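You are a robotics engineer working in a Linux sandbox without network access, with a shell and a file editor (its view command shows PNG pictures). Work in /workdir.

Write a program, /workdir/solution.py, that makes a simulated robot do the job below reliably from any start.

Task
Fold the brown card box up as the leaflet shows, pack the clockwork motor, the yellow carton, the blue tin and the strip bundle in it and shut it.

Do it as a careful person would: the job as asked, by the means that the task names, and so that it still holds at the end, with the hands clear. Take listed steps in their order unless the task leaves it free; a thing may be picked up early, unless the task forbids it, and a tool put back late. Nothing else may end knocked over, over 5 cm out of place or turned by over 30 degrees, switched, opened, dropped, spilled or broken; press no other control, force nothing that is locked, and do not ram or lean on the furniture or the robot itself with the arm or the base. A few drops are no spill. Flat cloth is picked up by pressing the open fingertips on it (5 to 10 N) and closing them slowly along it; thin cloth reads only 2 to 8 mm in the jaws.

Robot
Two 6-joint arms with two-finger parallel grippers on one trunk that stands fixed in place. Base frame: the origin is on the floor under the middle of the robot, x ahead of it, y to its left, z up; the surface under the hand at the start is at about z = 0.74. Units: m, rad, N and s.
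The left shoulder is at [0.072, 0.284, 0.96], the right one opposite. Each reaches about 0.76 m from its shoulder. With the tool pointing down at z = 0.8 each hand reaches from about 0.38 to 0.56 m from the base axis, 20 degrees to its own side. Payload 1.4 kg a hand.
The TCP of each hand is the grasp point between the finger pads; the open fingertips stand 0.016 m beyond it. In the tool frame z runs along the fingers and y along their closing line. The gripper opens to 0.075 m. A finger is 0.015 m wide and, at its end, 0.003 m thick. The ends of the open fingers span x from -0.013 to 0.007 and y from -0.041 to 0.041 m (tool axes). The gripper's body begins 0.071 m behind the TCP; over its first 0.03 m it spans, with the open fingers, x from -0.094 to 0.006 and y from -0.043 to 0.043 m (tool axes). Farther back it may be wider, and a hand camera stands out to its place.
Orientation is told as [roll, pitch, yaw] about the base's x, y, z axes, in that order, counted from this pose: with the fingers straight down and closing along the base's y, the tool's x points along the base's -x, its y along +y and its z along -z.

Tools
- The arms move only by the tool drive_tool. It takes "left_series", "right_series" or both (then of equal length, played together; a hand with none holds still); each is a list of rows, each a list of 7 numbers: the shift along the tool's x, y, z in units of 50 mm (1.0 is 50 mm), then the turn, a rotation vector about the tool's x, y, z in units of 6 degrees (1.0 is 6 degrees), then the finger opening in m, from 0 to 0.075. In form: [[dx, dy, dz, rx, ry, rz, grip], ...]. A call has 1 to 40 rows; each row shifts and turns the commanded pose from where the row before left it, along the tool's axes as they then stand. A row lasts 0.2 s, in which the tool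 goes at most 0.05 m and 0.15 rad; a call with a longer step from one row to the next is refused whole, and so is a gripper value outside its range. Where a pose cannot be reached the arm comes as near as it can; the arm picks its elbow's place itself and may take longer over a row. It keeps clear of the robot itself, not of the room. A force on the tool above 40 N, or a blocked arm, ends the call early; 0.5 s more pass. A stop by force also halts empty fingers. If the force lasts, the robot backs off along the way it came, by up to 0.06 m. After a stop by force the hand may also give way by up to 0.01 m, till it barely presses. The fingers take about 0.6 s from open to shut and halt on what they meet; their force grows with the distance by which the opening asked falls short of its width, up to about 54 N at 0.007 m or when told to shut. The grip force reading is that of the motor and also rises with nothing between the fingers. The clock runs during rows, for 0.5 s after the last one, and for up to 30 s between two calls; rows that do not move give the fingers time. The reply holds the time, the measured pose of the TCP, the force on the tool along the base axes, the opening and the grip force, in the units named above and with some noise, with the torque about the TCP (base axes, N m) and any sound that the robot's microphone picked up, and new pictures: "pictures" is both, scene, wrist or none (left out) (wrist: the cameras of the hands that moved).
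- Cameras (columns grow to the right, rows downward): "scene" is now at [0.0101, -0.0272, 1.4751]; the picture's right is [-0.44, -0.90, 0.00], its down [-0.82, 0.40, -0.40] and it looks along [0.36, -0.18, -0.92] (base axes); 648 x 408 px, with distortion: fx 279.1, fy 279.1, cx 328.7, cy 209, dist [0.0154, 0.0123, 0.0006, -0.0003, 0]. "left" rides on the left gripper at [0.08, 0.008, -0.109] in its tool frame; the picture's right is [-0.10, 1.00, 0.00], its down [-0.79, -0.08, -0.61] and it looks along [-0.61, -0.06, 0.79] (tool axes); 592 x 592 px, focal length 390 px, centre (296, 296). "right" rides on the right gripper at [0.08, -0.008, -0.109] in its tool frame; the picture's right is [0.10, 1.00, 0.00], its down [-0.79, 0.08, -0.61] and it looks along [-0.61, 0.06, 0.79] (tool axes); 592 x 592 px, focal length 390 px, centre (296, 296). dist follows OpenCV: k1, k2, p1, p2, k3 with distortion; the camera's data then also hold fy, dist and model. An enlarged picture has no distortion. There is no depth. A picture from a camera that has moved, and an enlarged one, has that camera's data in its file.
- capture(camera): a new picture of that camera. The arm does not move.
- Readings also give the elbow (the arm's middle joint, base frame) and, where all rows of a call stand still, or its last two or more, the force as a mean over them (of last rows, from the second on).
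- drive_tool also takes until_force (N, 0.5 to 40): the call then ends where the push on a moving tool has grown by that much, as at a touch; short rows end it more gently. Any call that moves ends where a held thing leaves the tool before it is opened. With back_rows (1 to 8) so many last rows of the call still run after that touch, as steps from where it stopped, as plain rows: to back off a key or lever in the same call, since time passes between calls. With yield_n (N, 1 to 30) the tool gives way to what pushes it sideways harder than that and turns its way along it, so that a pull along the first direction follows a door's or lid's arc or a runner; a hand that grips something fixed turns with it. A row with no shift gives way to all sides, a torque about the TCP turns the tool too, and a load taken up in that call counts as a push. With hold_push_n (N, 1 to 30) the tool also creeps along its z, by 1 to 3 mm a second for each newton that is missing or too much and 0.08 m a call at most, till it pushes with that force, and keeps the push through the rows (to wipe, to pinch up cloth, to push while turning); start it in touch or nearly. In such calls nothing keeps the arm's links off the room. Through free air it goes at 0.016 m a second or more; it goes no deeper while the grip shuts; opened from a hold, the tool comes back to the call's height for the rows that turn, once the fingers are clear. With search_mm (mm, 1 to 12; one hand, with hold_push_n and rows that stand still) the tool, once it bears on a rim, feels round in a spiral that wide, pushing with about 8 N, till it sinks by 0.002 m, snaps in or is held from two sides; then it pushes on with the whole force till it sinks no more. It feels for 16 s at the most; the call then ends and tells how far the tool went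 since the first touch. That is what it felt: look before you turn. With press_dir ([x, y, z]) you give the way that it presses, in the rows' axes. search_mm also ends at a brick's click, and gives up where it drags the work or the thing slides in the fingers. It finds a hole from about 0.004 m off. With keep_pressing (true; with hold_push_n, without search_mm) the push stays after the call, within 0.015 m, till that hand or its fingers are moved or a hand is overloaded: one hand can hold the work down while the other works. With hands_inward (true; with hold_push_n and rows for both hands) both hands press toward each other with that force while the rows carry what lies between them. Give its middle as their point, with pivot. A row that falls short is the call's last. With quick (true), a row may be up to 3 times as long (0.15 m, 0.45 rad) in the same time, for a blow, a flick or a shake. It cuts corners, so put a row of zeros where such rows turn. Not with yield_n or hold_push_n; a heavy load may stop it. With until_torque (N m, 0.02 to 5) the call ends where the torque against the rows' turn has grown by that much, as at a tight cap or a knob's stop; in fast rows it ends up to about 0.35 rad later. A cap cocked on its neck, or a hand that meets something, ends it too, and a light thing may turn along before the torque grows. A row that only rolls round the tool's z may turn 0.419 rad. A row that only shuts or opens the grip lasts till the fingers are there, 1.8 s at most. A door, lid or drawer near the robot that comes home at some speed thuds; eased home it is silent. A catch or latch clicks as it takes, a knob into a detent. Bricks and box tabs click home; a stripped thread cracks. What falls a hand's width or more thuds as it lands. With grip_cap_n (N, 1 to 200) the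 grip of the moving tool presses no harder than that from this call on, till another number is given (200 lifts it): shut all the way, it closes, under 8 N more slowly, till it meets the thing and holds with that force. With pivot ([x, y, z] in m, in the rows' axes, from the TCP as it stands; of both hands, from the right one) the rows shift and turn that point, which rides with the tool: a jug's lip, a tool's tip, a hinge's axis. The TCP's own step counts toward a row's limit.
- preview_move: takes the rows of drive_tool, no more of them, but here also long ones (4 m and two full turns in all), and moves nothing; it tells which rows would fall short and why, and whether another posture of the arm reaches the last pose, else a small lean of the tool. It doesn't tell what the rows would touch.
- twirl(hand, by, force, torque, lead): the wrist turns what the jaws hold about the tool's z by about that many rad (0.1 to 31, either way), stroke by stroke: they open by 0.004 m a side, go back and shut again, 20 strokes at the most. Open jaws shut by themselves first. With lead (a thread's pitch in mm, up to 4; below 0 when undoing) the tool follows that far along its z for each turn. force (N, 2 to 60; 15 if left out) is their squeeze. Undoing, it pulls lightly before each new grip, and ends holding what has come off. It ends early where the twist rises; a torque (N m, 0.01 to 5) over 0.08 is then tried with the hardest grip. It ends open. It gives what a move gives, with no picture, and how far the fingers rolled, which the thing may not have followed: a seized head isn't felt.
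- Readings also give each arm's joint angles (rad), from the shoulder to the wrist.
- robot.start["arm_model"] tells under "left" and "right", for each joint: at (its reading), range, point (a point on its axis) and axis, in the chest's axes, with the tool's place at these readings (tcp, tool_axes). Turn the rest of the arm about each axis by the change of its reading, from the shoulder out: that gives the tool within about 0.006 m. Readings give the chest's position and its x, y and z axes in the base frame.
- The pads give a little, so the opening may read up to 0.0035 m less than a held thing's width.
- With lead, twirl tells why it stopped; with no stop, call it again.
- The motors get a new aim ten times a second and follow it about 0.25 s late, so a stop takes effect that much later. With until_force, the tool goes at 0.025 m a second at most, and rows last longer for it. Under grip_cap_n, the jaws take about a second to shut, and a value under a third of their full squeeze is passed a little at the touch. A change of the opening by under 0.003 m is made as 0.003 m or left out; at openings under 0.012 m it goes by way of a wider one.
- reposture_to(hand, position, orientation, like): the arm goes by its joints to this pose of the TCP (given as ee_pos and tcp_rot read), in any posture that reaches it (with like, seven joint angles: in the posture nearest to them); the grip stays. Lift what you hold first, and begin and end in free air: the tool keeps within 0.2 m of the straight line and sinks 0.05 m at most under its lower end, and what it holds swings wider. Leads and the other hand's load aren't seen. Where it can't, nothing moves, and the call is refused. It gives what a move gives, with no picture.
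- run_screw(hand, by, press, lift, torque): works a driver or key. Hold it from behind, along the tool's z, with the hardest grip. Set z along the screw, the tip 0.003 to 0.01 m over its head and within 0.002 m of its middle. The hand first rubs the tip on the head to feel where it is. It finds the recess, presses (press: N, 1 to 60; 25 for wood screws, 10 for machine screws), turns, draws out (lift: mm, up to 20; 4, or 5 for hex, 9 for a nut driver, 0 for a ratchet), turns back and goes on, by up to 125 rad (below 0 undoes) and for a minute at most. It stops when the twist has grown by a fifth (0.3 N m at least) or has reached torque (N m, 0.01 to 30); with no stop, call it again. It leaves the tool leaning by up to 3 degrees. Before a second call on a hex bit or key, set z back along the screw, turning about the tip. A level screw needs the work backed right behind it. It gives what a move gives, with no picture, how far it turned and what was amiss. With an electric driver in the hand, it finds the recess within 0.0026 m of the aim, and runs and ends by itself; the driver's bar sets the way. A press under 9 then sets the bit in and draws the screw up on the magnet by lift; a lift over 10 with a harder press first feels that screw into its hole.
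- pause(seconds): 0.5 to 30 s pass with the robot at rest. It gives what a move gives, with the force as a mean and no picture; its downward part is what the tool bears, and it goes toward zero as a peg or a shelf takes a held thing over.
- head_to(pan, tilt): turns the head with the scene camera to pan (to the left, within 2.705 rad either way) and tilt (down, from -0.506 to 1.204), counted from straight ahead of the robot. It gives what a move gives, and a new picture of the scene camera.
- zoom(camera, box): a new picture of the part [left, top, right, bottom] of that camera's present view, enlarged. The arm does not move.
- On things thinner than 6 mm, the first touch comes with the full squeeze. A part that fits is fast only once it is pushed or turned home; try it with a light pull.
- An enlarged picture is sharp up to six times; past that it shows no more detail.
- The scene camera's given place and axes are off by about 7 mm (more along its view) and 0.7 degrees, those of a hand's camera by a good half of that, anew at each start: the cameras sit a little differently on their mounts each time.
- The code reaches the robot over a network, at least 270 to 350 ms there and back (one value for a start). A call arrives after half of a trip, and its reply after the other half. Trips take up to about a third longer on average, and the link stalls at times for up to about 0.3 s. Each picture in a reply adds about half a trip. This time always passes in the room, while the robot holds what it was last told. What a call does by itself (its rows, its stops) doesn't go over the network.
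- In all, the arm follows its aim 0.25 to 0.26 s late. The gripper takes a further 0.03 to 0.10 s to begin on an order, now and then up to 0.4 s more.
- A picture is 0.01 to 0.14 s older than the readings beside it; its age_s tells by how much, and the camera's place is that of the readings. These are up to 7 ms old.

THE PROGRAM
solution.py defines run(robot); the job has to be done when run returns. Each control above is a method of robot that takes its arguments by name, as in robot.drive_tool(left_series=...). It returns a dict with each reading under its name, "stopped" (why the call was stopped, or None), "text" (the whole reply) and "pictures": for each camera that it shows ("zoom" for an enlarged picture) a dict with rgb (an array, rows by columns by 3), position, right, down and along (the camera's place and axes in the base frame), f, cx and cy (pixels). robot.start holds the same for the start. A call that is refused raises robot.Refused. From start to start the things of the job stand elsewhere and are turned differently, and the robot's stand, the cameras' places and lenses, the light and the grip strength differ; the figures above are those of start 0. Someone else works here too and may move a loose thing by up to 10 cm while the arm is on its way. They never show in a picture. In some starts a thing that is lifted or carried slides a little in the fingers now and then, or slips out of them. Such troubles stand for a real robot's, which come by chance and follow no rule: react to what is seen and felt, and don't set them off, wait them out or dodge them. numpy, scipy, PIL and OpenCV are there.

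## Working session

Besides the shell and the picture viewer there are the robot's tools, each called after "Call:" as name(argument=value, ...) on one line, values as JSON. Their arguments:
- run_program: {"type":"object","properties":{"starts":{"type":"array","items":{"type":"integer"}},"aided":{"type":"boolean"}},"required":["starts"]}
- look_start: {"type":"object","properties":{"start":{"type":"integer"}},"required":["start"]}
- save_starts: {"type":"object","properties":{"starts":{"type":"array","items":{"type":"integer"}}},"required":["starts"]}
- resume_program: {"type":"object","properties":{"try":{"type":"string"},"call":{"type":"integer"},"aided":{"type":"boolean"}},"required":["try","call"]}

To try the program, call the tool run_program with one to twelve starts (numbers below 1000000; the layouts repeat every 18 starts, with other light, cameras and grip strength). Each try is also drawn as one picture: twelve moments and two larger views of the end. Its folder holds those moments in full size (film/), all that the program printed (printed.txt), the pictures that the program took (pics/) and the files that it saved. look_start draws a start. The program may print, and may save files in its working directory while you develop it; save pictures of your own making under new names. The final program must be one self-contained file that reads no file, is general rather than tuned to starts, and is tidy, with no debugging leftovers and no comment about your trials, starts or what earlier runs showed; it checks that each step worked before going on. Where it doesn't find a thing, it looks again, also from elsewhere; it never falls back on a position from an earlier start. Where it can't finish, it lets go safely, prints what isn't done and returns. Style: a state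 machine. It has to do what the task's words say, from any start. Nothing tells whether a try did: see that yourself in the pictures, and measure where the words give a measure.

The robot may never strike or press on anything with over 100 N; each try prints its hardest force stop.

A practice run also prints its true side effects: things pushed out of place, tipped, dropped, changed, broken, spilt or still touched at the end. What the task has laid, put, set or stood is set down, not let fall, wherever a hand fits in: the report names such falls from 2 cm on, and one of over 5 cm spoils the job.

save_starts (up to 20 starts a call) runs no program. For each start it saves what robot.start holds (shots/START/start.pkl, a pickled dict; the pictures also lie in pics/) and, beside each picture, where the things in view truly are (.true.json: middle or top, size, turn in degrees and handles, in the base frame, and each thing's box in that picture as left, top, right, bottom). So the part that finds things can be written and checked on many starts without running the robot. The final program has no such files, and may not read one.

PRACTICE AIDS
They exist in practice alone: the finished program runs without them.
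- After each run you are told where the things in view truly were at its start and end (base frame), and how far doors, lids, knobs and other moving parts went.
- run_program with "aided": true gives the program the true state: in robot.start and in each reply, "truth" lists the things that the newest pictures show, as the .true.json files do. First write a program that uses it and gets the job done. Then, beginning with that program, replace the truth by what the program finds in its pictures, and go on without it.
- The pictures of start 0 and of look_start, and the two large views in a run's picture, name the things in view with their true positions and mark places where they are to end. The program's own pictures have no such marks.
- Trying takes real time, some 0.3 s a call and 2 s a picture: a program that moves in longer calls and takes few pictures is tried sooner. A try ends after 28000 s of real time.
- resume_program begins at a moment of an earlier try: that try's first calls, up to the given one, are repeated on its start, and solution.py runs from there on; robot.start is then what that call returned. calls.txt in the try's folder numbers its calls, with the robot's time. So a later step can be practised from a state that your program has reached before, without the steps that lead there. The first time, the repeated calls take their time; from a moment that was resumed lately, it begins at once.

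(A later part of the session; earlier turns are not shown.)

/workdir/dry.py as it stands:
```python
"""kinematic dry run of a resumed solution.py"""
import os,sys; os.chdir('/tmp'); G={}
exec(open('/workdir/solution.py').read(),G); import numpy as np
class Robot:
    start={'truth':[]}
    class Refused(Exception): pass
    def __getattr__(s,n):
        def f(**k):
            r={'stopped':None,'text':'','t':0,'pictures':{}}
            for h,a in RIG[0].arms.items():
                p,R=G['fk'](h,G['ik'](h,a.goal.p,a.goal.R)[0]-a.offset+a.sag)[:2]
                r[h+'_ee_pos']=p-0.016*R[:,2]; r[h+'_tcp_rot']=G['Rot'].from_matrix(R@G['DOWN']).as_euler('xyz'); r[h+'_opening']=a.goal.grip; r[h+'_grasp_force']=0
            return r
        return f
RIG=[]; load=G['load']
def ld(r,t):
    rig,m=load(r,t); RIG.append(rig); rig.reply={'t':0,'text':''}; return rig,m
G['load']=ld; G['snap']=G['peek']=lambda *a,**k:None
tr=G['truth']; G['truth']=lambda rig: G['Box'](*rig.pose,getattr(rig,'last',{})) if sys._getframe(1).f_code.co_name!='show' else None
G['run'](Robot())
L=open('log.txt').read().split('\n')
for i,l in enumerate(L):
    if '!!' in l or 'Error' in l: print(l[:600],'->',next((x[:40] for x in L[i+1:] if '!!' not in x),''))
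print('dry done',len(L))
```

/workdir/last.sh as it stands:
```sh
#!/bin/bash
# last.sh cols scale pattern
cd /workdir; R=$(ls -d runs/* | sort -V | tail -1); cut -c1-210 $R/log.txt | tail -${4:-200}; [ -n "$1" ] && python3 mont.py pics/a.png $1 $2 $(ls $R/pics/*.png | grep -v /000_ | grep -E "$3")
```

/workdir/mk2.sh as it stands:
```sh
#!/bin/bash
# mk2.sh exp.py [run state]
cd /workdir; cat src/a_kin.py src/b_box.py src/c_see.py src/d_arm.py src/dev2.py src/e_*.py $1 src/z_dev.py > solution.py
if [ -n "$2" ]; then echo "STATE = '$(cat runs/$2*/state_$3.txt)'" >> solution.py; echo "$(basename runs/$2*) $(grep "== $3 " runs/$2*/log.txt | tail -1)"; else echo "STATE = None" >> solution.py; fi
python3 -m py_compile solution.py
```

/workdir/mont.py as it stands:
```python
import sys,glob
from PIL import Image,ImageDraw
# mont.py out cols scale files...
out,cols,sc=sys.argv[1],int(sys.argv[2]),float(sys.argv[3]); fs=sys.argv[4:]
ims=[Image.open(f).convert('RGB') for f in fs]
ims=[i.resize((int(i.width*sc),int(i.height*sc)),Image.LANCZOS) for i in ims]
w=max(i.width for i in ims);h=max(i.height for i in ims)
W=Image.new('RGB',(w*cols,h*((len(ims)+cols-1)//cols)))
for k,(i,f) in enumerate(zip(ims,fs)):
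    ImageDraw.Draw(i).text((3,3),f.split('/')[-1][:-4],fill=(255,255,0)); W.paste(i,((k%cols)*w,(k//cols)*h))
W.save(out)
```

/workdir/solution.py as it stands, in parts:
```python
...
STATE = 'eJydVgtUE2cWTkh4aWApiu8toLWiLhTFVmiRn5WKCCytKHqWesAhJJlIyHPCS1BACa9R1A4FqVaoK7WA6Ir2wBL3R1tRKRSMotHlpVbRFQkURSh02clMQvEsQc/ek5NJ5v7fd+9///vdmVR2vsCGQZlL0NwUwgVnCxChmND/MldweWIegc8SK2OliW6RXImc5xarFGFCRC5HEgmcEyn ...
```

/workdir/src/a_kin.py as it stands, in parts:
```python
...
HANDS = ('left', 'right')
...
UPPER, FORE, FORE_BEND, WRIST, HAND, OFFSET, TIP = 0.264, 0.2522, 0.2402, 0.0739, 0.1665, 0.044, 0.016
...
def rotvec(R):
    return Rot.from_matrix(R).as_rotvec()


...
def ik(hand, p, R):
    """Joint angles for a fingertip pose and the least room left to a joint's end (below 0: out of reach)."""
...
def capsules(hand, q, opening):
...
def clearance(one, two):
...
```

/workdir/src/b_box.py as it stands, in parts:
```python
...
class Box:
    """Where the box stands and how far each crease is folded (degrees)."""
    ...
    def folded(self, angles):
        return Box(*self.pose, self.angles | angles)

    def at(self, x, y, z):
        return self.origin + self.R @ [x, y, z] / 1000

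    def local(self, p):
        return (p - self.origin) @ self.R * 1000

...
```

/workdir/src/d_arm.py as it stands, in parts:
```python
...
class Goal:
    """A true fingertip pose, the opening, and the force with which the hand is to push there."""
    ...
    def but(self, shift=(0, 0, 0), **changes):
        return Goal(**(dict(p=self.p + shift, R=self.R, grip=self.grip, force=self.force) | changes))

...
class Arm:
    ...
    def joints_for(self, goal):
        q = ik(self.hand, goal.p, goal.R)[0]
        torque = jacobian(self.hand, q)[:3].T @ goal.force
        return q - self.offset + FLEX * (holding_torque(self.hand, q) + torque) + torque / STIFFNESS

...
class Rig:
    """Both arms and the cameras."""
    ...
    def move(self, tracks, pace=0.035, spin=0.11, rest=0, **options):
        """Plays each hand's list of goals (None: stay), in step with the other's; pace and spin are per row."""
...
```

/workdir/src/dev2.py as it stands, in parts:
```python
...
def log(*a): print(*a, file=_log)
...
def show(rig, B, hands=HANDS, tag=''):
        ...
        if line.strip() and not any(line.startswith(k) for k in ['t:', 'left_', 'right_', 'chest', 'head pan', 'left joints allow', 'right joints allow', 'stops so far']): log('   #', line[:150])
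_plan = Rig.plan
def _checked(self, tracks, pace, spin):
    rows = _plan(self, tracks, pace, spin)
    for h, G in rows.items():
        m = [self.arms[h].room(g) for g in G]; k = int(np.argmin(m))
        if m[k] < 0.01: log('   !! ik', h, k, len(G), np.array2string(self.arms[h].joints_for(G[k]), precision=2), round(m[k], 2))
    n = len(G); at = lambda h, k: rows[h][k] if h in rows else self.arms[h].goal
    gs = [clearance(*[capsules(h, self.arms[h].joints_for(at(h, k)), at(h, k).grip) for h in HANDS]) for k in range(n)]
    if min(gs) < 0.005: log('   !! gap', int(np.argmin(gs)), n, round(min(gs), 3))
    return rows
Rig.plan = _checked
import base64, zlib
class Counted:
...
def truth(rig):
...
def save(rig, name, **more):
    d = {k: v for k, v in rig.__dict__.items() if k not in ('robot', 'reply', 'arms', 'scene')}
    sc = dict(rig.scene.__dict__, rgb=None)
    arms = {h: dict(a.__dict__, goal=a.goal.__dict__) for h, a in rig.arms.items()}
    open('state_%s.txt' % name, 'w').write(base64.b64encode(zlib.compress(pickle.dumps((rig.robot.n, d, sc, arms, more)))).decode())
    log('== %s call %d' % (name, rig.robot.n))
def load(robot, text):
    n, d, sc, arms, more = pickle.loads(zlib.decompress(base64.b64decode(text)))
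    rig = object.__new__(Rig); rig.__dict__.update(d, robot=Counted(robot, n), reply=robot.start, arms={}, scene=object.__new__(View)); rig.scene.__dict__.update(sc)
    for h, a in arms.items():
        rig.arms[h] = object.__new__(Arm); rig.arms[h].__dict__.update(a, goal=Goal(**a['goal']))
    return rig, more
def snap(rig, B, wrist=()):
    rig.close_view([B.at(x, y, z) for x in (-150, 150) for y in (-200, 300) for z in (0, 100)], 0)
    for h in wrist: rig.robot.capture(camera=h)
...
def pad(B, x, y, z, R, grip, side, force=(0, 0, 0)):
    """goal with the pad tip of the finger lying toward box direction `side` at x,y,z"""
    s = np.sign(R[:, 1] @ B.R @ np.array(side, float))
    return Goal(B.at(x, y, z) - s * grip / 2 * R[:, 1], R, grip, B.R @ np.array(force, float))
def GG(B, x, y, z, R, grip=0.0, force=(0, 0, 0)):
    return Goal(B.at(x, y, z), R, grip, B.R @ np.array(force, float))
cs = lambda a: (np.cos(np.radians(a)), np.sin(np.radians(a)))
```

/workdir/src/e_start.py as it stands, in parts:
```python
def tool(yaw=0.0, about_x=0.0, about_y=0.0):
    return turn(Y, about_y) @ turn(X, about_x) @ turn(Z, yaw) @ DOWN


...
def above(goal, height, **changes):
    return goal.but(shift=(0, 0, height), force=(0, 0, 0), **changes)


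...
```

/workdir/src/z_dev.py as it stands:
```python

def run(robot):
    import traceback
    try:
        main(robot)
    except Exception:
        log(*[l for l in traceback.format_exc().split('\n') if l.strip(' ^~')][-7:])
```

```bash
cd /workdir && ./last.sh 3 0.7 'zoom|right'
```

```text
76 l[-112 -5 9]e[3 -5 4]F[-0 1 -14] r[133 1 7]e[1 1 4]F[-1 -0 -5]o51.9 | -0 -0 -0
79 l[-110 -3 9]e[5 -3 4]F[1 1 -14] r[123 2 6]e[1 2 3]F[-7 -0 -3]o49.5 | -0 -0 -0
80 l[-111 -3 10]e[4 -3 5]F[1 1 -14] r[123 3 24]e[1 3 -3]F[-6 0 2]o49.5 | -1 -0 -0/3 FS3
82 l[-111 -3 10]e[4 -3 5]F[1 1 -14] r[124 2 49]e[2 2 -5]F[-6 0 2]o49.5 | -2 -0 -0/8 FS8 NS3 BW2
83 l[-111 -3 10]e[4 -3 5]F[1 1 -14] r[124 2 73]e[3 2 -7]F[-6 0 2]o49.2 | -3 -0 -0/12 FS12 NS4 BW4
85 l[-111 -3 10]e[4 -3 5]F[1 1 -14] r[95 -0 110]e[-9 -0 8]F[-0 0 0]o48.9 | -1 0 0
87 l[-111 -3 10]e[4 -3 5]F[1 1 -14] r[69 -3 135]e[-4 -3 7]F[-0 -0 0]o48.9 | -1 0 0
88 l[-111 -3 10]e[4 -3 5]F[1 1 -14] r[42 -3 165]e[-5 -3 7]F[0 0 0]o48.9 | -1 0 0
== up call 39
```

```bash
cd /workdir
cat > e2.py <<'EOF'
def main(robot):
    rig, more = load(robot, STATE)
    B = Box(*rig.pose); snap(rig, B)
    hold = GG(B, -115, 0, 5, B.tool(-90, 25, 10), 0, (0, 0, -12))
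    g = 0.05; y = 0
    R = lambda t, l=10: B.tool(90, -l, t)
    rig.move({'left': [above(hold, 0.08), above(hold, 0.01)], 'right': [pad(B, 156, y, 80, R(8), g, X), pad(B, 156, y, 10, R(8), g, X)]})
    rig.move({'left': [hold], 'right': [pad(B, 156, y, 0, R(8), g, X, (0, 0, -2))]}, pace=0.01)
    rig.move({'right': [pad(B, 147, y, 0, R(8), g, X, (-6, 0, -1.5))], 'left': [hold.but(force=B.R @ [2, 0, -12])]}, pace=0.006); show(rig, B)
    def lift(a, t, d, N, l=10, f=None, g=g):
        c, s = cs(a); f = min(1.2, a * 0.07 + 0.3) if f is None else f
        p = B.local(B.at(-91.5 + 238 * c, y, 238 * s) + d / 1000 * R(t, 0)[:, 2])
        return pad(B, *p, R(t, l), g, X, N * np.array([-c, 0, -s]) + f * np.array([-s, 0, c]))
    for aa in ((5, 10, 15), (22, 30), (38, 45)):
        rig.move({'right': [lift(a, 8, 0, 6) for a in aa]}, pace=0.015); show(rig, B)
    rig.move({'right': [lift(a, 8, 0, 3, f=0) for a in (35, 25)]}, pace=0.02); show(rig, B)
    rig.move({'right': [pad(B, 150, y, 80, R(15), g, X), pad(B, 165, y, 50, R(35), 0.07, X)], 'left': [hold]}, pace=0.02); show(rig, B)
    snap(rig, B, ['right']); save(rig, 'set')
    for k in ((10, 35, 25, 0, 15, 0), (22, 45, 28, 0, 20), (32, 52, 30, 0, 25), (42, 48, 32, 0, 25)):
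        rig.move({'right': [lift(*k)]}, pace=0.02); show(rig, B)
    rig.move({'right': [lift(42, 48, 32, 0, 25, g=0)]}, rest=2); show(rig, B)
    snap(rig, B, ['right']); save(rig, 'up')
EOF
./mk2.sh e2.py 025 flat; python3 dry.py
```

```text
025_start5 == flat call 25
   !! gap 5 6 -0.004 -> 0 l[-115 0 5]e[0 0 -0]F[3 -0 -12] r[114 
   !! gap 3 4 -0.016 -> 0 l[-115 -0 5]e[-0 -0 0]F[3 -0 -12] r[90
   !! gap 2 4 -0.014 -> 0 l[-115 0 5]e[0 0 -0]F[3 -0 -12] r[51 -
   !! gap 3 5 -0.016 -> 0 l[-115 -0 5]e[-0 -0 0]F[3 -0 -12] r[98
   !! gap 1 7 -0.012 -> 0 l[-113 -0 4]e[2 -0 -1]F[0 -0 -12] r[13
dry done 19
```

Call:
resume_program(try="025_start5", call=25, aided=true)

```text
start 5: the program ran to its end; ended at 81 s after 5 calls; force stops 0; side effects: spares box right side is still touched; spares box left side is still touched; picture: runs/027_start5/film.png
truly, at the start (base frame, m): brown card box middle [0.406, -0.016, 0.741], turned -170.0 degrees; brown card box inside top [0.406, -0.018, 0.743], turned -170.0 degrees; yellow carton middle [0.293, 0.322, 0.751], turned 83.0 degrees; blue tin middle [0.36, 0.245, 0.751], turned 101.0 degrees; strip bundle middle [0.418, -0.434, 0.748], turned 124.0 degrees; brown card box right back ear middle [0.307, -0.143, 0.741], turned to 0.0 degrees (shut 90.0, open 0.0); brown card box right front ear middle [0.27, 0.069, 0.741], turned to -0.0 degrees (shut 90.0, open 0.0); brown card box right lid wing middle [0.336, -0.248, 0.741], turned to 0.0 degrees (shut 90.0, open 0.0); brown card box right side middle [0.288, -0.037, 0.741], turned to 0.0 degrees (shut 90.0, open 0.0); brown card box back wall middle [0.425, -0.124, 0.741], turned to -0.0 degrees (shut 90.0, open 0.0); brown card box wall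 top middle [0.382, 0.122, 0.741], turned to -0.0 degrees (shut 90.0, open 0.0); brown card box inner wall middle [0.377, 0.152, 0.741], turned to -0.0 degrees (shut 90.0, open 0.0); brown card box front wall middle [0.387, 0.091, 0.741], turned to -0.0 degrees (shut 90.0, open 0.0); brown card box lid middle [0.442, -0.226, 0.741], turned to 0.0 degrees (shut 90.0, open 0.0); brown card box lid flap middle [0.459, -0.324, 0.741], turned to 0.0 degrees (shut 90.0, open 0.0); brown card box left back ear middle [0.542, -0.102, 0.741], turned to 0.0 degrees (shut 90.0, open 0.0)
truly, at the end (base frame, m): brown card box middle [0.414, -0.012, 0.753], turned -178.0 degrees; clockwork motor middle [0.646, -0.328, 0.751], turned 173.0 degrees; brown card box inside top [0.414, -0.014, 0.754], turned -178.0 degrees; yellow carton middle [0.293, 0.322, 0.751], turned 83.0 degrees; blue tin middle [0.36, 0.245, 0.751], turned 101.0 degrees; brown card box right side middle [0.296, -0.016, 0.768], turned to 2.2 degrees (shut 90.0, open 0.0); brown card box left side middle [0.532, -0.008, 0.741], turned to 7.0 degrees (shut 90.0, open 0.0); brown card box left front ear middle [0.528, 0.099, 0.742], turned to 0.0 degrees (shut 90.0, open 0.0); brown card box right back ear middle [0.299, -0.124, 0.768], turned to 0.0 degrees (shut 90.0, open 0.0); brown card box right front ear middle [0.292, 0.091, 0.768], turned to 0.0 degrees (shut 90.0, open 0.0); brown card box left back ear middle [0.535, -0.116, 0.742], turned to 0.0 degrees (shut 90.0, open 0.0); brown card box front wall middle [0.41, 0.097, 0.753], turned to 1.1 degrees (shut 90.0, open 0.0); brown card box back wall middle [0.417, -0.121, 0.754], turned to 2.2 degrees (shut 90.0, open 0.0); brown card box wall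 top middle [0.409, 0.128, 0.754], turned to 0.0 degrees (shut 90.0, open 0.0); brown card box inner wall middle [0.408, 0.158, 0.754], turned to 0.0 degrees (shut 90.0, open 0.0); leaflet middle [0.721, -0.022, 0.873], turned -95.0 degrees
truly, parts that move: brown card box right back ear turns from 90 (shut) to 0 (open) degrees: 0 at the start, 0 to 0 on the way, 0 at the end; brown card box right front ear turns from 90 (shut) to 0 (open) degrees: -0 at the start, -0 to -0 on the way, 0 at the end; brown card box right lid wing turns from 90 (shut) to 0 (open) degrees: 0 at the start, 0 to 0.1 on the way, 0.1 at the end; brown card box right side turns from 90 (shut) to 0 (open) degrees: 0 at the start, 0 to 2.2 on the way, 2.2 at the end; brown card box back wall turns from 90 (shut) to 0 (open) degrees: -0 at the start, -0.1 to 2.2 on the way, 2.2 at the end; brown card box wall top turns from 90 (shut) to 0 (open) degrees: -0 at the start, -0 to -0 on the way, 0 at the end; brown card box inner wall turns from 90 (shut) to 0 (open) degrees: -0 at the start, -0 to -0 on the way, 0 at the end; brown card box front wall turns from 90 (shut) to 0 (open) degrees: -0 at the start, -0 to 1.1 on the way, 1.1 at the end
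```

```bash
cd /workdir && ./last.sh 3 0.7 'zoom|right'
```

```text
79 l[-111 -1 10]e[4 -1 5]F[1 1 -14] r[122 2 6]e[0 2 3]F[-7 -1 -4]o49.5 | -1 -0 -0
   !! gap 5 6 -0.004
CUT None ['right hand out of reach, approached as far as the arm can: row 4 (row 4: the arm would meet the other arm; short by 0.004 m and 0.0 rad)']
  File "solution.py", line 793, in run     main(robot)   File "solution.py", line 781, in main     rig.move({'right': [lift(a, 8, 0, 6) for a in aa]}, pace=0.015); show(rig, B)   File "solution.py", line 527, i
```

```bash
cd /workdir && sed -i 's/R = lambda t, l=10:/R = lambda t, l=28:/; s/def lift(a, t, d, N, l=10,/def lift(a, t, d, N, l=28,/; s/g = 0.05; y = 0/g = 0.05; y = 20/; s/25, 0, 15, 0), (22, 45, 28, 0, 20), (32, 52, 30, 0, 25), (42, 48, 32, 0, 25))/25, 0, 25, 0), (22, 45, 28, 0, 25), (32, 52, 30, 0, 25), (42, 48, 32, 0, 25))/' e2.py && ./mk2.sh e2.py 025 flat; python3 dry.py
```

```text
025_start5 == flat call 25
dry done 14
```

Call:
resume_program(try="025_start5", call=25, aided=true)

```text
start 5: the program ran to its end; ended at 99 s after 18 calls; force stops 0; side effects: spares box left side is still touched; picture: runs/028_start5/film.png
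truly, at the start (base frame, m): brown card box middle [0.406, -0.016, 0.741], turned -170.0 degrees; brown card box inside top [0.406, -0.018, 0.743], turned -170.0 degrees; yellow carton middle [0.293, 0.322, 0.751], turned 83.0 degrees; blue tin middle [0.36, 0.245, 0.751], turned 101.0 degrees; strip bundle middle [0.418, -0.434, 0.748], turned 124.0 degrees; brown card box right back ear middle [0.307, -0.143, 0.741], turned to 0.0 degrees (shut 90.0, open 0.0); brown card box right front ear middle [0.27, 0.069, 0.741], turned to -0.0 degrees (shut 90.0, open 0.0); brown card box right lid wing middle [0.336, -0.248, 0.741], turned to 0.0 degrees (shut 90.0, open 0.0); brown card box right side middle [0.288, -0.037, 0.741], turned to 0.0 degrees (shut 90.0, open 0.0); brown card box back wall middle [0.425, -0.124, 0.741], turned to -0.0 degrees (shut 90.0, open 0.0); brown card box wall top middle [0.382, 0.122, 0.741], turned to -0.0 degrees (shut 90.0, open 0.0); brown card box inner wall middle [0.377, 0.152, 0.741], turned to -0.0 degrees (shut 90.0, open 0.0); brown card box front wall middle [0.387, 0.091, 0.741], turned to -0.0 degrees (shut 90.0, open 0.0); brown card box lid middle [0.442, -0.226, 0.741], turned to 0.0 degrees (shut 90.0, open 0.0); brown card box lid flap middle [0.459, -0.324, 0.741], turned to 0.0 degrees (shut 90.0, open 0.0); brown card box left back ear middle [0.542, -0.102, 0.741], turned to 0.0 degrees (shut 90.0, open 0.0)
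truly, at the end (base frame, m): brown card box middle [0.413, -0.013, 0.744], turned -178.0 degrees; clockwork motor middle [0.646, -0.328, 0.751], turned 173.0 degrees; brown card box inside top [0.413, -0.015, 0.745], turned -178.0 degrees; yellow carton middle [0.293, 0.322, 0.751], turned 83.0 degrees; blue tin middle [0.36, 0.245, 0.751], turned 101.0 degrees; strip bundle middle [0.418, -0.434, 0.748], turned 124.0 degrees; brown card box left side middle [0.532, -0.008, 0.741], turned to 1.4 degrees (shut 90.0, open 0.0); brown card box left front ear middle [0.528, 0.099, 0.742], turned to 0.1 degrees (shut 90.0, open 0.0); brown card box left back ear middle [0.536, -0.116, 0.742], turned to 0.1 degrees (shut 90.0, open 0.0); brown card box front wall middle [0.409, 0.096, 0.744], turned to 0.7 degrees (shut 90.0, open 0.0); brown card box right side middle [0.294, -0.018, 0.747], turned to 1.1 degrees (shut 90.0, open 0.0); brown card box back wall middle [0.418, -0.122, 0.744], turned to 0.0 degrees (shut 90.0, open 0.0); brown card box wall top middle [0.408, 0.127, 0.745], turned to 0.0 degrees (shut 90.0, open 0.0); brown card box right back ear middle [0.299, -0.125, 0.747], turned to 0.0 degrees (shut 90.0, open 0.0); brown card box inner wall middle [0.407, 0.158, 0.745], turned to 0.0 degrees (shut 90.0, open 0.0); leaflet middle [0.721, -0.022, 0.873], turned -95.0 degrees
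truly, parts that move: brown card box right back ear turns from 90 (shut) to 0 (open) degrees: 0 at the start, 0 to 0 on the way, 0 at the end; brown card box right front ear turns from 90 (shut) to 0 (open) degrees: -0 at the start, -0 to -0 on the way, 0 at the end; brown card box right lid wing turns from 90 (shut) to 0 (open) degrees: 0 at the start, 0 to 0.1 on the way, 0.1 at the end; brown card box right side turns from 90 (shut) to 0 (open) degrees: 0 at the start, 0 to 7.6 on the way, 1.1 at the end; brown card box back wall turns from 90 (shut) to 0 (open) degrees: -0 at the start, -0.1 to 12.5 on the way, 0 at the end; brown card box wall top turns from 90 (shut) to 0 (open) degrees: -0 at the start, -0 to -0 on the way, 0 at the end; brown card box inner wall turns from 90 (shut) to 0 (open) degrees: -0 at the start, -0 to -0 on the way, 0 at the end; brown card box front wall turns from 90 (shut) to 0 (open) degrees: -0 at the start, -0 to 2 on the way, 0.7 at the end
```

```bash
cd /workdir && ./last.sh 3 0.7 'zoom|right'
```

```text
79 l[-112 -1 9]e[3 -1 4]F[2 0 -14] r[122 24 8]e[-0 4 4]F[-8 -3 -8]o50.4 | -1 0 0
81 l[-113 -1 9]e[2 -1 4]F[2 0 -14] r[116 25 60]e[2 5 -5]F[-6 -0 1]o50.4 | -3 1 -0/12 FS12 NS4 BW4
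83 l[-113 -1 10]e[2 -1 5]F[2 0 -14] r[96 25 115]e[6 5 -7]F[-6 0 -0]o50.4 | -10 0 -0/26 FS25 NS6 BW7
85 l[-113 -1 10]e[2 -1 5]F[2 0 -14] r[62 26 164]e[10 6 -8]F[-6 -0 -2]o50.4 | -23 1 -0/40 FS39 NS8 BW12
86 l[-113 -1 10]e[2 -1 5]F[2 0 -14] r[101 25 102]e[2 5 -2]F[-3 -1 -2]o50.1 | -8 1 -0/22 FS22 NS4 FW2 BW6
89 l[-114 -1 10]e[1 -1 5]F[-0 1 -14] r[135 20 70]e[-1 -0 0]F[1 0 1]o69.6 | -1 1 -0/1
== set call 36
91 l[-114 -1 10]e[1 -1 5]F[-0 1 -14] r[110 21 35]e[2 1 -1]F[-1 -0 -1]o49.8 | -1 1 -0/1
93 l[-114 -1 10]e[1 -1 5]F[-0 1 -14] r[86 18 94]e[-6 -2 7]F[1 0 1]o49.8 | -1 1 -0/1
94 l[-114 -1 9]e[1 -1 4]F[-0 1 -14] r[67 17 135]e[-5 -3 8]F[0 0 1]o49.8 | -1 1 -0/1
96 l[-114 -1 10]e[1 -1 5]F[-0 1 -14] r[38 18 165]e[-7 -2 9]F[1 0 1]o49.8 | -1 1 -0/1
98 l[-114 -1 10]e[1 -1 5]F[-0 1 -14] r[55 18 150]e[-7 -2 12]F[-1 -0 -1] | -1 1 -0/1
== up call 43
```

```bash
cd /workdir && cat > e2.py <<'EOF'
def main(robot):
    rig, more = load(robot, STATE)
    B = Box(*rig.pose); snap(rig, B)
    y = 10; g = 0.05
    hold = GG(B, -20, y, 5, B.tool(-90, 30, 0), 0, (0, 0, -18))
    R = lambda t, l=28: B.tool(90, -l, t)
    rig.move({'left': [above(rig.arms['left'].goal, 0.04)], 'right': [pad(B, 160, y, 60, R(8), g, X)]}, rest=3); show(rig, B, [])
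    B = truth(rig).folded({})
    rig.move({'left': [above(hold, 0.04), above(hold, 0.01)], 'right': [pad(B, 156, y, 40, R(8), g, X), pad(B, 156, y, 10, R(8), g, X)]})
    rig.move({'left': [hold], 'right': [pad(B, 156, y, 0, R(8), g, X, (0, 0, -1))]}, pace=0.01)
    rig.move({'right': [pad(B, 147, y, 0, R(8), g, X, (-12, 0, -1))], 'left': [hold.but(force=B.R @ [5, 0, -18])]}, pace=0.008); show(rig, B)
    def arc(a, N, f, r=55):
        c, s = cs(a)
        return pad(B, 91.5 + r * c, y, r * s, R(8), g, X, N * np.array([-c, 0, -s]) + f * np.array([-s, 0, c]))
    rig.move({'right': [arc(8, 12, 2), arc(16, 11, 4), arc(26, 9, 4.5), arc(39, 6, 4.5)]}, pace=0.008); show(rig, B)
    rig.move({'right': [arc(25, 3, 0), arc(15, 0, 0, 70)], 'left': [hold]}, pace=0.02); show(rig, B, [])
    robot.pause(seconds=5); rig.robot.n += 1; rig.move({'right': [None]}); show(rig, B, [])
    save(rig, 'n39')
    g = 0.0
    def push(a, f=4.5):
        c, s = cs(a); t = min(30, 8 + a * 0.5) if a < 60 else 10
        return GG(B, 91.5 + 44 * c + 5 * s, y, 1.5 + 44 * s - 5 * c, R(t), 0, f * np.array([-s, 0, c]))
    out = GG(B, 160, y, 6, R(20))
    for a, wait in ((40, 0), (40, 10), (60, 0), (60, 10), (90, 0), (90, 10), (90, 10)):
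        rig.move({'right': [out, push(10, 0)] + [push(b) for b in np.arange(20, a + 1, 10)]}, pace=0.02)
        if wait: rig.move({'right': [None]}, rest=5 * wait - 11)
        show(rig, B, ['right'], 'hold %d' % wait)
        rig.move({'right': [push(b, 0) for b in np.arange(a - 20, 9, -20)] + [out]}, pace=0.02); show(rig, B, [])
EOF
./mk2.sh e2.py 028 set; sed -i 's/class Robot:/class Robot:\n    def pause(s,**k): pass/' dry.py; python3 dry.py
```

```text
028_start5 == set call 36
   !! gap 14 15 -0.014 -> 0 l[-24 10 6]e[-4 0 1]F[6 -1 -18] r[132 
   !! gap 1 7 -0.018 -> 0 l[-20 10 5]e[0 -0 -0]F[6 -1 -18] r[105
   !! gap 2 6 -0.006 -> 0
   !! gap 15 16 -0.005 -> 0 hold 0 r[101 12 43]e[4 2 -3]F[-5 0 0]
   !! gap 15 16 -0.005 -> 0 hold 10 r[96 10 46]e[-0 -0 0]F[-5 -0 -
   !! gap 0 1 -0.005 -> 0 hold 10 r[96 10 46]e[-0 -0 0]F[-5 -0 -
   !! gap 15 16 -0.005 -> 0 hold 10 r[96 10 46]e[-0 -0 0]F[-5 -0 -
   !! gap 0 1 -0.005 -> 0 hold 10 r[96 10 46]e[-0 -0 0]F[-5 -0 -
dry done 29
```

```bash
cd /workdir && python3 - <<'EOF'
s=open('src/dev2.py').read()
s=s.replace("""    if min(gs) < 0.005: log('   !! gap', int(np.argmin(gs)), n, round(min(gs), 3))""","""    if min(gs) < 0.005:
        k = int(np.argmin(gs)); A, C = [capsules(h, self.arms[h].joints_for(at(h, k)), at(h, k).grip) for h in HANDS]
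        D = np.array([[clearance(a[None], c[None]) for c in C] for a in A]); i, j = np.unravel_index(D.argmin(), D.shape)
        log('   !! gap', k, n, round(min(gs), 3), CN[i], CN[j])""")
s=s.replace("_plan = Rig.plan","CN = 'upper elbow fore j4 j5 j6 rail1 rail2 stalk cam f f f f'.split()\n_plan = Rig.plan")
open('src/dev2.py','w').write(s)
EOF
sed -i 's/hold = GG(B, -20, y, 5, B.tool(-90, 30, 0)/hold = GG(B, -60, y, 5, B.tool(-90, 35, -5)/; s/y = 10; g/y = 25; g/; s/l=28: B/l=33: B/' e2.py;  ./mk2.sh e2.py 028 set; python3 dry.py
```

```text
028_start5 == set call 36
   !! gap 12 16 -0.002 rail1 f -> 0 l[-64 25 6]e[-4 0 1]F[6 -1 -18] r[133 
   !! gap 2 8 0.004 rail1 f -> 0 l[-60 25 5]e[0 0 -0]F[6 -1 -18] r[105 
dry done 23
```

```bash
cd /workdir && sed -i 's/y = 25; g = 0.05/y = 25; g = 0.035/; s/B.tool(90, -l, t)/B.tool(90, -l, t + 3)/' e2.py;  ./mk2.sh e2.py 028 set; python3 dry.py
```

```text
028_start5 == set call 36
   !! gap 13 15 0.002 rail1 f -> 0 l[-64 25 6]e[-4 0 1]F[6 -1 -18] r[140 
dry done 22
```

Call:
resume_program(try="028_start5", call=36, aided=true)

```text
start 5: the program ran to its end; ended at 194 s after 27 calls; force stops 0; side effects: spares box is still touched; picture: runs/029_start5/film.png
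truly, at the start (base frame, m): brown card box middle [0.406, -0.016, 0.741], turned -170.0 degrees; brown card box inside top [0.406, -0.018, 0.743], turned -170.0 degrees; yellow carton middle [0.293, 0.322, 0.751], turned 83.0 degrees; blue tin middle [0.36, 0.245, 0.751], turned 101.0 degrees; strip bundle middle [0.418, -0.434, 0.748], turned 124.0 degrees; brown card box right back ear middle [0.307, -0.143, 0.741], turned to 0.0 degrees (shut 90.0, open 0.0); brown card box right front ear middle [0.27, 0.069, 0.741], turned to -0.0 degrees (shut 90.0, open 0.0); brown card box right lid wing middle [0.336, -0.248, 0.741], turned to 0.0 degrees (shut 90.0, open 0.0); brown card box right side middle [0.288, -0.037, 0.741], turned to 0.0 degrees (shut 90.0, open 0.0); brown card box back wall middle [0.425, -0.124, 0.741], turned to -0.0 degrees (shut 90.0, open 0.0); brown card box wall top middle [0.382, 0.122, 0.741], turned to -0.0 degrees (shut 90.0, open 0.0); brown card box inner wall middle [0.377, 0.152, 0.741], turned to -0.0 degrees (shut 90.0, open 0.0); brown card box front wall middle [0.387, 0.091, 0.741], turned to -0.0 degrees (shut 90.0, open 0.0); brown card box lid middle [0.442, -0.226, 0.741], turned to 0.0 degrees (shut 90.0, open 0.0); brown card box lid flap middle [0.459, -0.324, 0.741], turned to 0.0 degrees (shut 90.0, open 0.0); brown card box left back ear middle [0.542, -0.102, 0.741], turned to 0.0 degrees (shut 90.0, open 0.0)
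truly, at the end (base frame, m): brown card box middle [0.417, -0.011, 0.741], turned -178.0 degrees; clockwork motor middle [0.646, -0.328, 0.751], turned 173.0 degrees; brown card box inside top [0.417, -0.013, 0.743], turned -178.0 degrees; yellow carton middle [0.293, 0.322, 0.751], turned 83.0 degrees; blue tin middle [0.36, 0.245, 0.751], turned 101.0 degrees; brown card box left side middle [0.536, -0.006, 0.746], turned to 8.8 degrees (shut 90.0, open 0.0); brown card box right side middle [0.298, -0.016, 0.743], turned to 3.6 degrees (shut 90.0, open 0.0); brown card box right back ear middle [0.302, -0.123, 0.743], turned to 0.0 degrees (shut 90.0, open 0.0); brown card box left back ear middle [0.54, -0.114, 0.746], turned to 0.1 degrees (shut 90.0, open 0.0); brown card box back wall middle [0.421, -0.12, 0.742], turned to 0.0 degrees (shut 90.0, open 0.0); brown card box left front ear middle [0.532, 0.101, 0.746], turned to 0.0 degrees (shut 90.0, open 0.0); brown card box front wall middle [0.413, 0.098, 0.742], turned to 0.3 degrees (shut 90.0, open 0.0); brown card box right front ear middle [0.294, 0.092, 0.743], turned to 0.0 degrees (shut 90.0, open 0.0); brown card box wall top middle [0.412, 0.129, 0.742], turned to 0.0 degrees (shut 90.0, open 0.0); brown card box right lid wing middle [0.317, -0.232, 0.742], turned to 0.1 degrees (shut 90.0, open 0.0); brown card box inner wall middle [0.411, 0.159, 0.742], turned to -0.0 degrees (shut 90.0, open 0.0)
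truly, parts that move: brown card box right back ear turns from 90 (shut) to 0 (open) degrees: 0 at the start, 0 to 0 on the way, 0 at the end; brown card box right front ear turns from 90 (shut) to 0 (open) degrees: -0 at the start, -0 to -0 on the way, 0 at the end; brown card box right lid wing turns from 90 (shut) to 0 (open) degrees: 0 at the start, 0 to 0.1 on the way, 0.1 at the end; brown card box right side turns from 90 (shut) to 0 (open) degrees: 0 at the start, 0 to 15.2 on the way, 3.6 at the end; brown card box back wall turns from 90 (shut) to 0 (open) degrees: -0 at the start, -0.1 to 12.5 on the way, 0 at the end; brown card box wall top turns from 90 (shut) to 0 (open) degrees: -0 at the start, -0 to -0 on the way, 0 at the end; brown card box inner wall turns from 90 (shut) to 0 (open) degrees: -0 at the start, -0 to -0 on the way, -0 at the end; brown card box front wall turns from 90 (shut) to 0 (open) degrees: -0 at the start, -0 to 2 on the way, 0.3 at the end
```

```bash
cd /workdir && ./last.sh
```

```text
93 | 1 0 1 FS9
   !! gap 13 15 0.002 rail1 f
102 l[-60 25 11]e[1 -1 6]F[6 0 -20] r[132 30 7]e[2 5 3]F[-15 -4 -10]o36.0 | -1 0 0 FS9
104 l[-60 25 11]e[1 -1 6]F[6 0 -20] r[64 16 67]e[-53 -9 29]F[-2 -0 -1]o34.8 | -1 0 0 FS9 NS4
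106 | -1 0 0 FS9 NS4
113 | -1 0 0 FS9 NS4
== n39 call 45
116 hold 0 r[148 25 16]e[20 -0 -10]F[-7 -0 2] | -2 0 0 FS9 NS15
118 | -2 0 0 FS9 NS6
129 hold 10 r[146 24 17]e[18 -1 -9]F[-7 0 3] | -3 -0 -0 FS9 NS15
131 | -3 -0 -0 FS9 NS6
135 hold 0 r[79 10 65]e[-38 -15 28]F[-0 -0 -1] | -5 -1 -1 FS9 NS5
138 | -5 -1 -1 FS9 NS4
150 hold 10 r[80 10 64]e[-37 -15 27]F[-0 -0 -1] | -5 -1 -0 FS9 NS5
152 | -5 -1 -0 FS9 NS4
156 hold 0 r[59 19 66]e[-37 -6 20]F[0 0 0] | -6 -1 -0 FS9 NS4
160 | -6 -1 -0 FS9 NS4
173 hold 10 r[59 19 66]e[-37 -6 20]F[0 0 -0] | -6 -1 -1 FS9 NS4
177 | -6 -1 -1 FS9 NS4
190 hold 10 r[58 20 66]e[-38 -5 21]F[-0 -0 -1] | -6 -1 -1 FS9 NS4
193 | -6 -1 -1 FS9 NS4
```

```bash
cd /workdir
python3 - <<'EOF'
s=open('src/dev2.py').read()
s=s.replace("return Goal(B.at(x, y, z) - s * grip / 2 * R[:, 1], R,","return Goal(B.at(x, y, z + 2) - s * grip / 2 * R[:, 1] - 0.005 * R[:, 0], R,").replace("return Goal(B.at(x, y, z), R, grip,","return Goal(B.at(x, y, z + 2) - 0.005 * R[:, 0], R, grip,")
open('src/dev2.py','w').write(s)
EOF
cat > e2.py <<'EOF'
def main(robot):
    rig, more = load(robot, STATE)
    B = Box(*rig.pose); snap(rig, B)
    hold = GG(B, -120, 0, 3, B.tool(-90, 25, 10), 0, (0, 0, -15))
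    g = 0.04; y = 20
    R = lambda t, l=28: B.tool(90, -l, t)
    rig.move({'left': [above(hold, 0.08), above(hold, 0.01)], 'right': [pad(B, 156, y, 80, R(8), g, X), pad(B, 156, y, 10, R(8), g, X)]})
    rig.move({'left': [hold], 'right': [pad(B, 156, y, 0, R(8), g, X, (0, 0, -2))]}, pace=0.01)
    rig.move({'right': [pad(B, 147, y, 0, R(8), g, X, (-6, 0, -1.5))], 'left': [hold.but(force=B.R @ [2, 0, -15])]}, pace=0.006); show(rig, B)
    def lift(a, t, d, N, l=28, f=None, g=g):
        c, s = cs(a); f = min(1.5, a * 0.07 + 0.3) if f is None else f
        p = B.local(B.at(-91.5 + 238 * c, y, 238 * s) + d / 1000 * R(t, 0)[:, 2])
        return pad(B, *p, R(t, l), g, X, N * np.array([-c, 0, -s]) + f * np.array([-s, 0, c]))
    rig.move({'right': [lift(a, 8, 0, 6) for a in (5, 10, 15, 22, 30, 38, 45, 52, 60)]}, pace=0.02); show(rig, B)
    snap(rig, B)
    rig.move({'right': [lift(a, 8, 0, 3, f=0) for a in (50, 40, 30)]}, pace=0.025); show(rig, B)
    rig.move({'right': [pad(B, 140, y, 90, R(15), g, X), pad(B, 170, y, 50, R(35), g, X)], 'left': [hold]}, pace=0.02); show(rig, B)
    snap(rig, B, ['right']); save(rig, 'set')
    rig.move({'right': [pad(B, 170, y, 10, R(35), g, X), pad(B, 122, y, 8, R(35), g, X)]})
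    for k in ((22, 45, 28, 0, 25), (32, 52, 30, 0, 25), (42, 48, 32, 0, 25)):
        rig.move({'right': [lift(*k)]}, pace=0.02); show(rig, B)
    rig.move({'right': [lift(42, 48, 32, 0, 25, g=0)]}, rest=2); show(rig, B)
    snap(rig, B, ['right']); save(rig, 'up')
EOF
./mk2.sh e2.py 025 flat; python3 dry.py
```

```text
025_start5 == flat call 25
dry done 11
```

Call:
resume_program(try="025_start5", call=25, aided=true)

```text
start 5: the program ran to its end; ended at 91 s after 11 calls; force stops 0; side effects: spares box left side is still touched; picture: runs/030_start5/film.png
truly, at the start (base frame, m): brown card box middle [0.406, -0.016, 0.741], turned -170.0 degrees; brown card box inside top [0.406, -0.018, 0.743], turned -170.0 degrees; yellow carton middle [0.293, 0.322, 0.751], turned 83.0 degrees; blue tin middle [0.36, 0.245, 0.751], turned 101.0 degrees; strip bundle middle [0.418, -0.434, 0.748], turned 124.0 degrees; brown card box right back ear middle [0.307, -0.143, 0.741], turned to 0.0 degrees (shut 90.0, open 0.0); brown card box right front ear middle [0.27, 0.069, 0.741], turned to -0.0 degrees (shut 90.0, open 0.0); brown card box right lid wing middle [0.336, -0.248, 0.741], turned to 0.0 degrees (shut 90.0, open 0.0); brown card box right side middle [0.288, -0.037, 0.741], turned to 0.0 degrees (shut 90.0, open 0.0); brown card box back wall middle [0.425, -0.124, 0.741], turned to -0.0 degrees (shut 90.0, open 0.0); brown card box wall top middle [0.382, 0.122, 0.741], turned to -0.0 degrees (shut 90.0, open 0.0); brown card box inner wall middle [0.377, 0.152, 0.741], turned to -0.0 degrees (shut 90.0, open 0.0); brown card box front wall middle [0.387, 0.091, 0.741], turned to -0.0 degrees (shut 90.0, open 0.0);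 brown card box lid middle [0.442, -0.226, 0.741], turned to 0.0 degrees (shut 90.0, open 0.0); brown card box lid flap middle [0.459, -0.324, 0.741], turned to 0.0 degrees (shut 90.0, open 0.0); brown card box left back ear middle [0.542, -0.102, 0.741], turned to 0.0 degrees (shut 90.0, open 0.0)
truly, at the end (base frame, m): brown card box middle [0.412, -0.012, 0.742], turned -178.0 degrees; clockwork motor middle [0.646, -0.328, 0.751], turned 173.0 degrees; brown card box inside top [0.412, -0.014, 0.743], turned -178.0 degrees; yellow carton middle [0.293, 0.322, 0.751], turned 83.0 degrees; blue tin middle [0.36, 0.245, 0.751], turned 101.0 degrees; strip bundle middle [0.418, -0.434, 0.748], turned 124.0 degrees; brown card box left side middle [0.531, -0.008, 0.741], turned to -0.0 degrees (shut 90.0, open 0.0); brown card box right side middle [0.293, -0.016, 0.742], turned to -0.0 degrees (shut 90.0, open 0.0); brown card box left front ear middle [0.528, 0.099, 0.742], turned to 0.0 degrees (shut 90.0, open 0.0); brown card box right back ear middle [0.297, -0.124, 0.742], turned to 0.0 degrees (shut 90.0, open 0.0); brown card box left back ear middle [0.535, -0.116, 0.742], turned to 0.0 degrees (shut 90.0, open 0.0); brown card box front wall middle [0.409, 0.097, 0.742], turned to 0.0 degrees (shut 90.0, open 0.0); brown card box right front ear middle [0.29, 0.091, 0.742], turned to 0.0 degrees (shut 90.0, open 0.0); brown card box back wall middle [0.416, -0.121, 0.742], turned to 0.0 degrees (shut 90.0, open 0.0); brown card box wall top middle [0.408, 0.128, 0.742], turned to 0.0 degrees (shut 90.0, open 0.0); leaflet middle [0.721, -0.022, 0.873], turned -95.0 degrees
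truly, parts that move: brown card box right back ear turns from 90 (shut) to 0 (open) degrees: 0 at the start, 0 to 0 on the way, 0 at the end; brown card box right front ear turns from 90 (shut) to 0 (open) degrees: -0 at the start, -0 to -0 on the way, 0 at the end; brown card box right lid wing turns from 90 (shut) to 0 (open) degrees: 0 at the start, 0 to 0.1 on the way, 0.1 at the end; brown card box right side turns from 90 (shut) to 0 (open) degrees: 0 at the start, 0 to 0 on the way, -0 at the end; brown card box back wall turns from 90 (shut) to 0 (open) degrees: -0 at the start, -0.1 to -0 on the way, 0 at the end; brown card box wall top turns from 90 (shut) to 0 (open) degrees: -0 at the start, -0 to -0 on the way, 0 at the end; brown card box inner wall turns from 90 (shut) to 0 (open) degrees: -0 at the start, -0 to -0 on the way, 0 at the end; brown card box front wall turns from 90 (shut) to 0 (open) degrees: -0 at the start, -0 to -0 on the way, 0 at the end
```

```bash
cd /workdir && ./last.sh 3 0.7 'zoom|right'
```

```text
80 l[-115 4 10]e[5 -1 3]F[2 0 -17] r[85 9 24]e[-43 -6 17]F[-0 -0 -0]o38.7 | -0 -0 -0
84 l[-115 4 10]e[5 -1 3]F[2 0 -17] r[-13 24 203]e[-21 8 -10]F[0 0 -0]o38.7 | -0 -0 -0
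87 l[-115 4 10]e[5 -1 3]F[2 0 -17] r[77 18 126]e[-18 3 0]F[0 0 1]o38.7 | -0 -0 -0
89 l[-115 2 10]e[4 -2 3]F[-0 0 -17] r[153 16 66]e[-2 1 1]F[1 0 1]o38.7 | -0 -0 -0
== set call 35
CUT None ["right hand out of reach, approached as far as the arm can: row 1 (row 1: the arm would meet the robot's body; short by 0.017 m and 0.0 rad)"]
  File "solution.py", line 798, in run     main(robot)   File "solution.py", line 789, in main     rig.move({'right': [pad(B, 170, y, 10, R(35), g, X), pad(B, 122, y, 8, R(35), g, X)]})   File "solution.py", li
```

```bash
cd /workdir && cat > e3.py <<'EOF'
import json
def main(robot):
    rig, more = load(robot, STATE)
    rng = np.random.default_rng(1); out = []
    a = rig.arms['right']; c0 = a.command
    def rows(poses):
        p0, R0 = c0; r = []
        for p1, R1 in poses:
            r.append([*map(float, R0.T @ (p1 - TIP * R1[:, 2] - p0 + TIP * R0[:, 2]) / 0.05), *map(float, rotvec(R0.T @ R1) / np.radians(6)), 0.04]); p0, R0 = p1, R1
        return r
    while len(out) < 160:
        R = tool(rng.uniform(-30, 140), rng.uniform(-10, 50), -rng.uniform(-15, 60)); y = rng.uniform(-0.15, 0.1); z = rng.uniform(0.745, 0.86)
        P = [(np.array([0.42 - 0.008 * k, y, z]), R) for k in range(38)]
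        P = P[:next((k for k, x in enumerate(P) if ik('right', *x)[1] < 0.03), 99)]
        if len(P) < 20: continue
        try: t = robot.preview_move(right_series=rows(P))['text']
        except robot.Refused as e: t = 'REF ' + str(e)
        out.append(dict(R=R.tolist(), y=y, z=z, n=len(P), t=t))
    json.dump(out, open('prev.json', 'w'))
EOF
./mk2.sh e3.py 025 flat
```

```text
025_start5 == flat call 25
```

Call:
resume_program(try="025_start5", call=25)

```text
start 5: the program ran to its end; ended at 126 s after 160 calls; force stops 0; side effects: none; picture: runs/031_start5/film.png
truly, at the start (base frame, m): brown card box middle [0.406, -0.016, 0.741], turned -170.0 degrees; brown card box inside top [0.406, -0.018, 0.743], turned -170.0 degrees; yellow carton middle [0.293, 0.322, 0.751], turned 83.0 degrees; blue tin middle [0.36, 0.245, 0.751], turned 101.0 degrees; strip bundle middle [0.418, -0.434, 0.748], turned 124.0 degrees; brown card box right back ear middle [0.307, -0.143, 0.741], turned to 0.0 degrees (shut 90.0, open 0.0); brown card box right front ear middle [0.27, 0.069, 0.741], turned to -0.0 degrees (shut 90.0, open 0.0); brown card box right lid wing middle [0.336, -0.248, 0.741], turned to 0.0 degrees (shut 90.0, open 0.0); brown card box right side middle [0.288, -0.037, 0.741], turned to 0.0 degrees (shut 90.0, open 0.0); brown card box back wall middle [0.425, -0.124, 0.741], turned to -0.0 degrees (shut 90.0, open 0.0); brown card box wall top middle [0.382, 0.122, 0.741], turned to -0.0 degrees (shut 90.0, open 0.0); brown card box inner wall middle [0.377, 0.152, 0.741], turned to -0.0 degrees (shut 90.0, open 0.0); brown card box front wall middle [0.387, 0.091, 0.741], turned to -0.0 degrees (shut 90.0, open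 0.0); brown card box lid middle [0.442, -0.226, 0.741], turned to 0.0 degrees (shut 90.0, open 0.0); brown card box lid flap middle [0.459, -0.324, 0.741], turned to 0.0 degrees (shut 90.0, open 0.0); brown card box left back ear middle [0.542, -0.102, 0.741], turned to 0.0 degrees (shut 90.0, open 0.0)
truly, at the end (base frame, m): brown card box middle [0.412, -0.012, 0.742], turned -178.0 degrees; clockwork motor middle [0.646, -0.328, 0.751], turned 173.0 degrees; brown card box inside top [0.412, -0.014, 0.743], turned -178.0 degrees; yellow carton middle [0.293, 0.322, 0.751], turned 83.0 degrees; blue tin middle [0.36, 0.245, 0.751], turned 101.0 degrees; strip bundle middle [0.418, -0.434, 0.748], turned 124.0 degrees; brown card box lid flap middle [0.423, -0.325, 0.742], turned to 0.0 degrees (shut 90.0, open 0.0); brown card box right lid wing middle [0.311, -0.233, 0.742], turned to 0.1 degrees (shut 90.0, open 0.0); brown card box inner wall middle [0.406, 0.158, 0.742], turned to 0.0 degrees (shut 90.0, open 0.0); brown card box lid middle [0.419, -0.225, 0.741], turned to 0.0 degrees (shut 90.0, open 0.0); brown card box wall top middle [0.407, 0.128, 0.742], turned to 0.0 degrees (shut 90.0, open 0.0); brown card box right front ear middle [0.29, 0.091, 0.742], turned to 0.0 degrees (shut 90.0, open 0.0); brown card box front wall middle [0.408, 0.097, 0.742], turned to 0.0 degrees (shut 90.0, open 0.0); brown card box right back ear middle [0.297, -0.124, 0.742], turned to -0.0 degrees (shut 90.0, open 0.0); brown card box left lid wing middle [0.528, -0.225, 0.742], turned to 0.0 degrees (shut 90.0, open 0.0); brown card box back wall middle [0.416, -0.121, 0.742], turned to -0.1 degrees (shut 90.0, open 0.0)
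truly, parts that move: brown card box right back ear turns from 90 (shut) to 0 (open) degrees: 0 at the start, 0 to 0 on the way, -0 at the end; brown card box right front ear turns from 90 (shut) to 0 (open) degrees: -0 at the start, -0 to -0 on the way, 0 at the end; brown card box right lid wing turns from 90 (shut) to 0 (open) degrees: 0 at the start, 0 to 0.1 on the way, 0.1 at the end; brown card box right side turns from 90 (shut) to 0 (open) degrees: 0 at the start, 0 to 0 on the way, 0 at the end; brown card box back wall turns from 90 (shut) to 0 (open) degrees: -0 at the start, -0.1 to -0 on the way, -0.1 at the end; brown card box wall top turns from 90 (shut) to 0 (open) degrees: -0 at the start, -0 to -0 on the way, 0 at the end; brown card box inner wall turns from 90 (shut) to 0 (open) degrees: -0 at the start, -0 to -0 on the way, 0 at the end; brown card box front wall turns from 90 (shut) to 0 (open) degrees: -0 at the start, -0 to -0 on the way, 0 at the end
```

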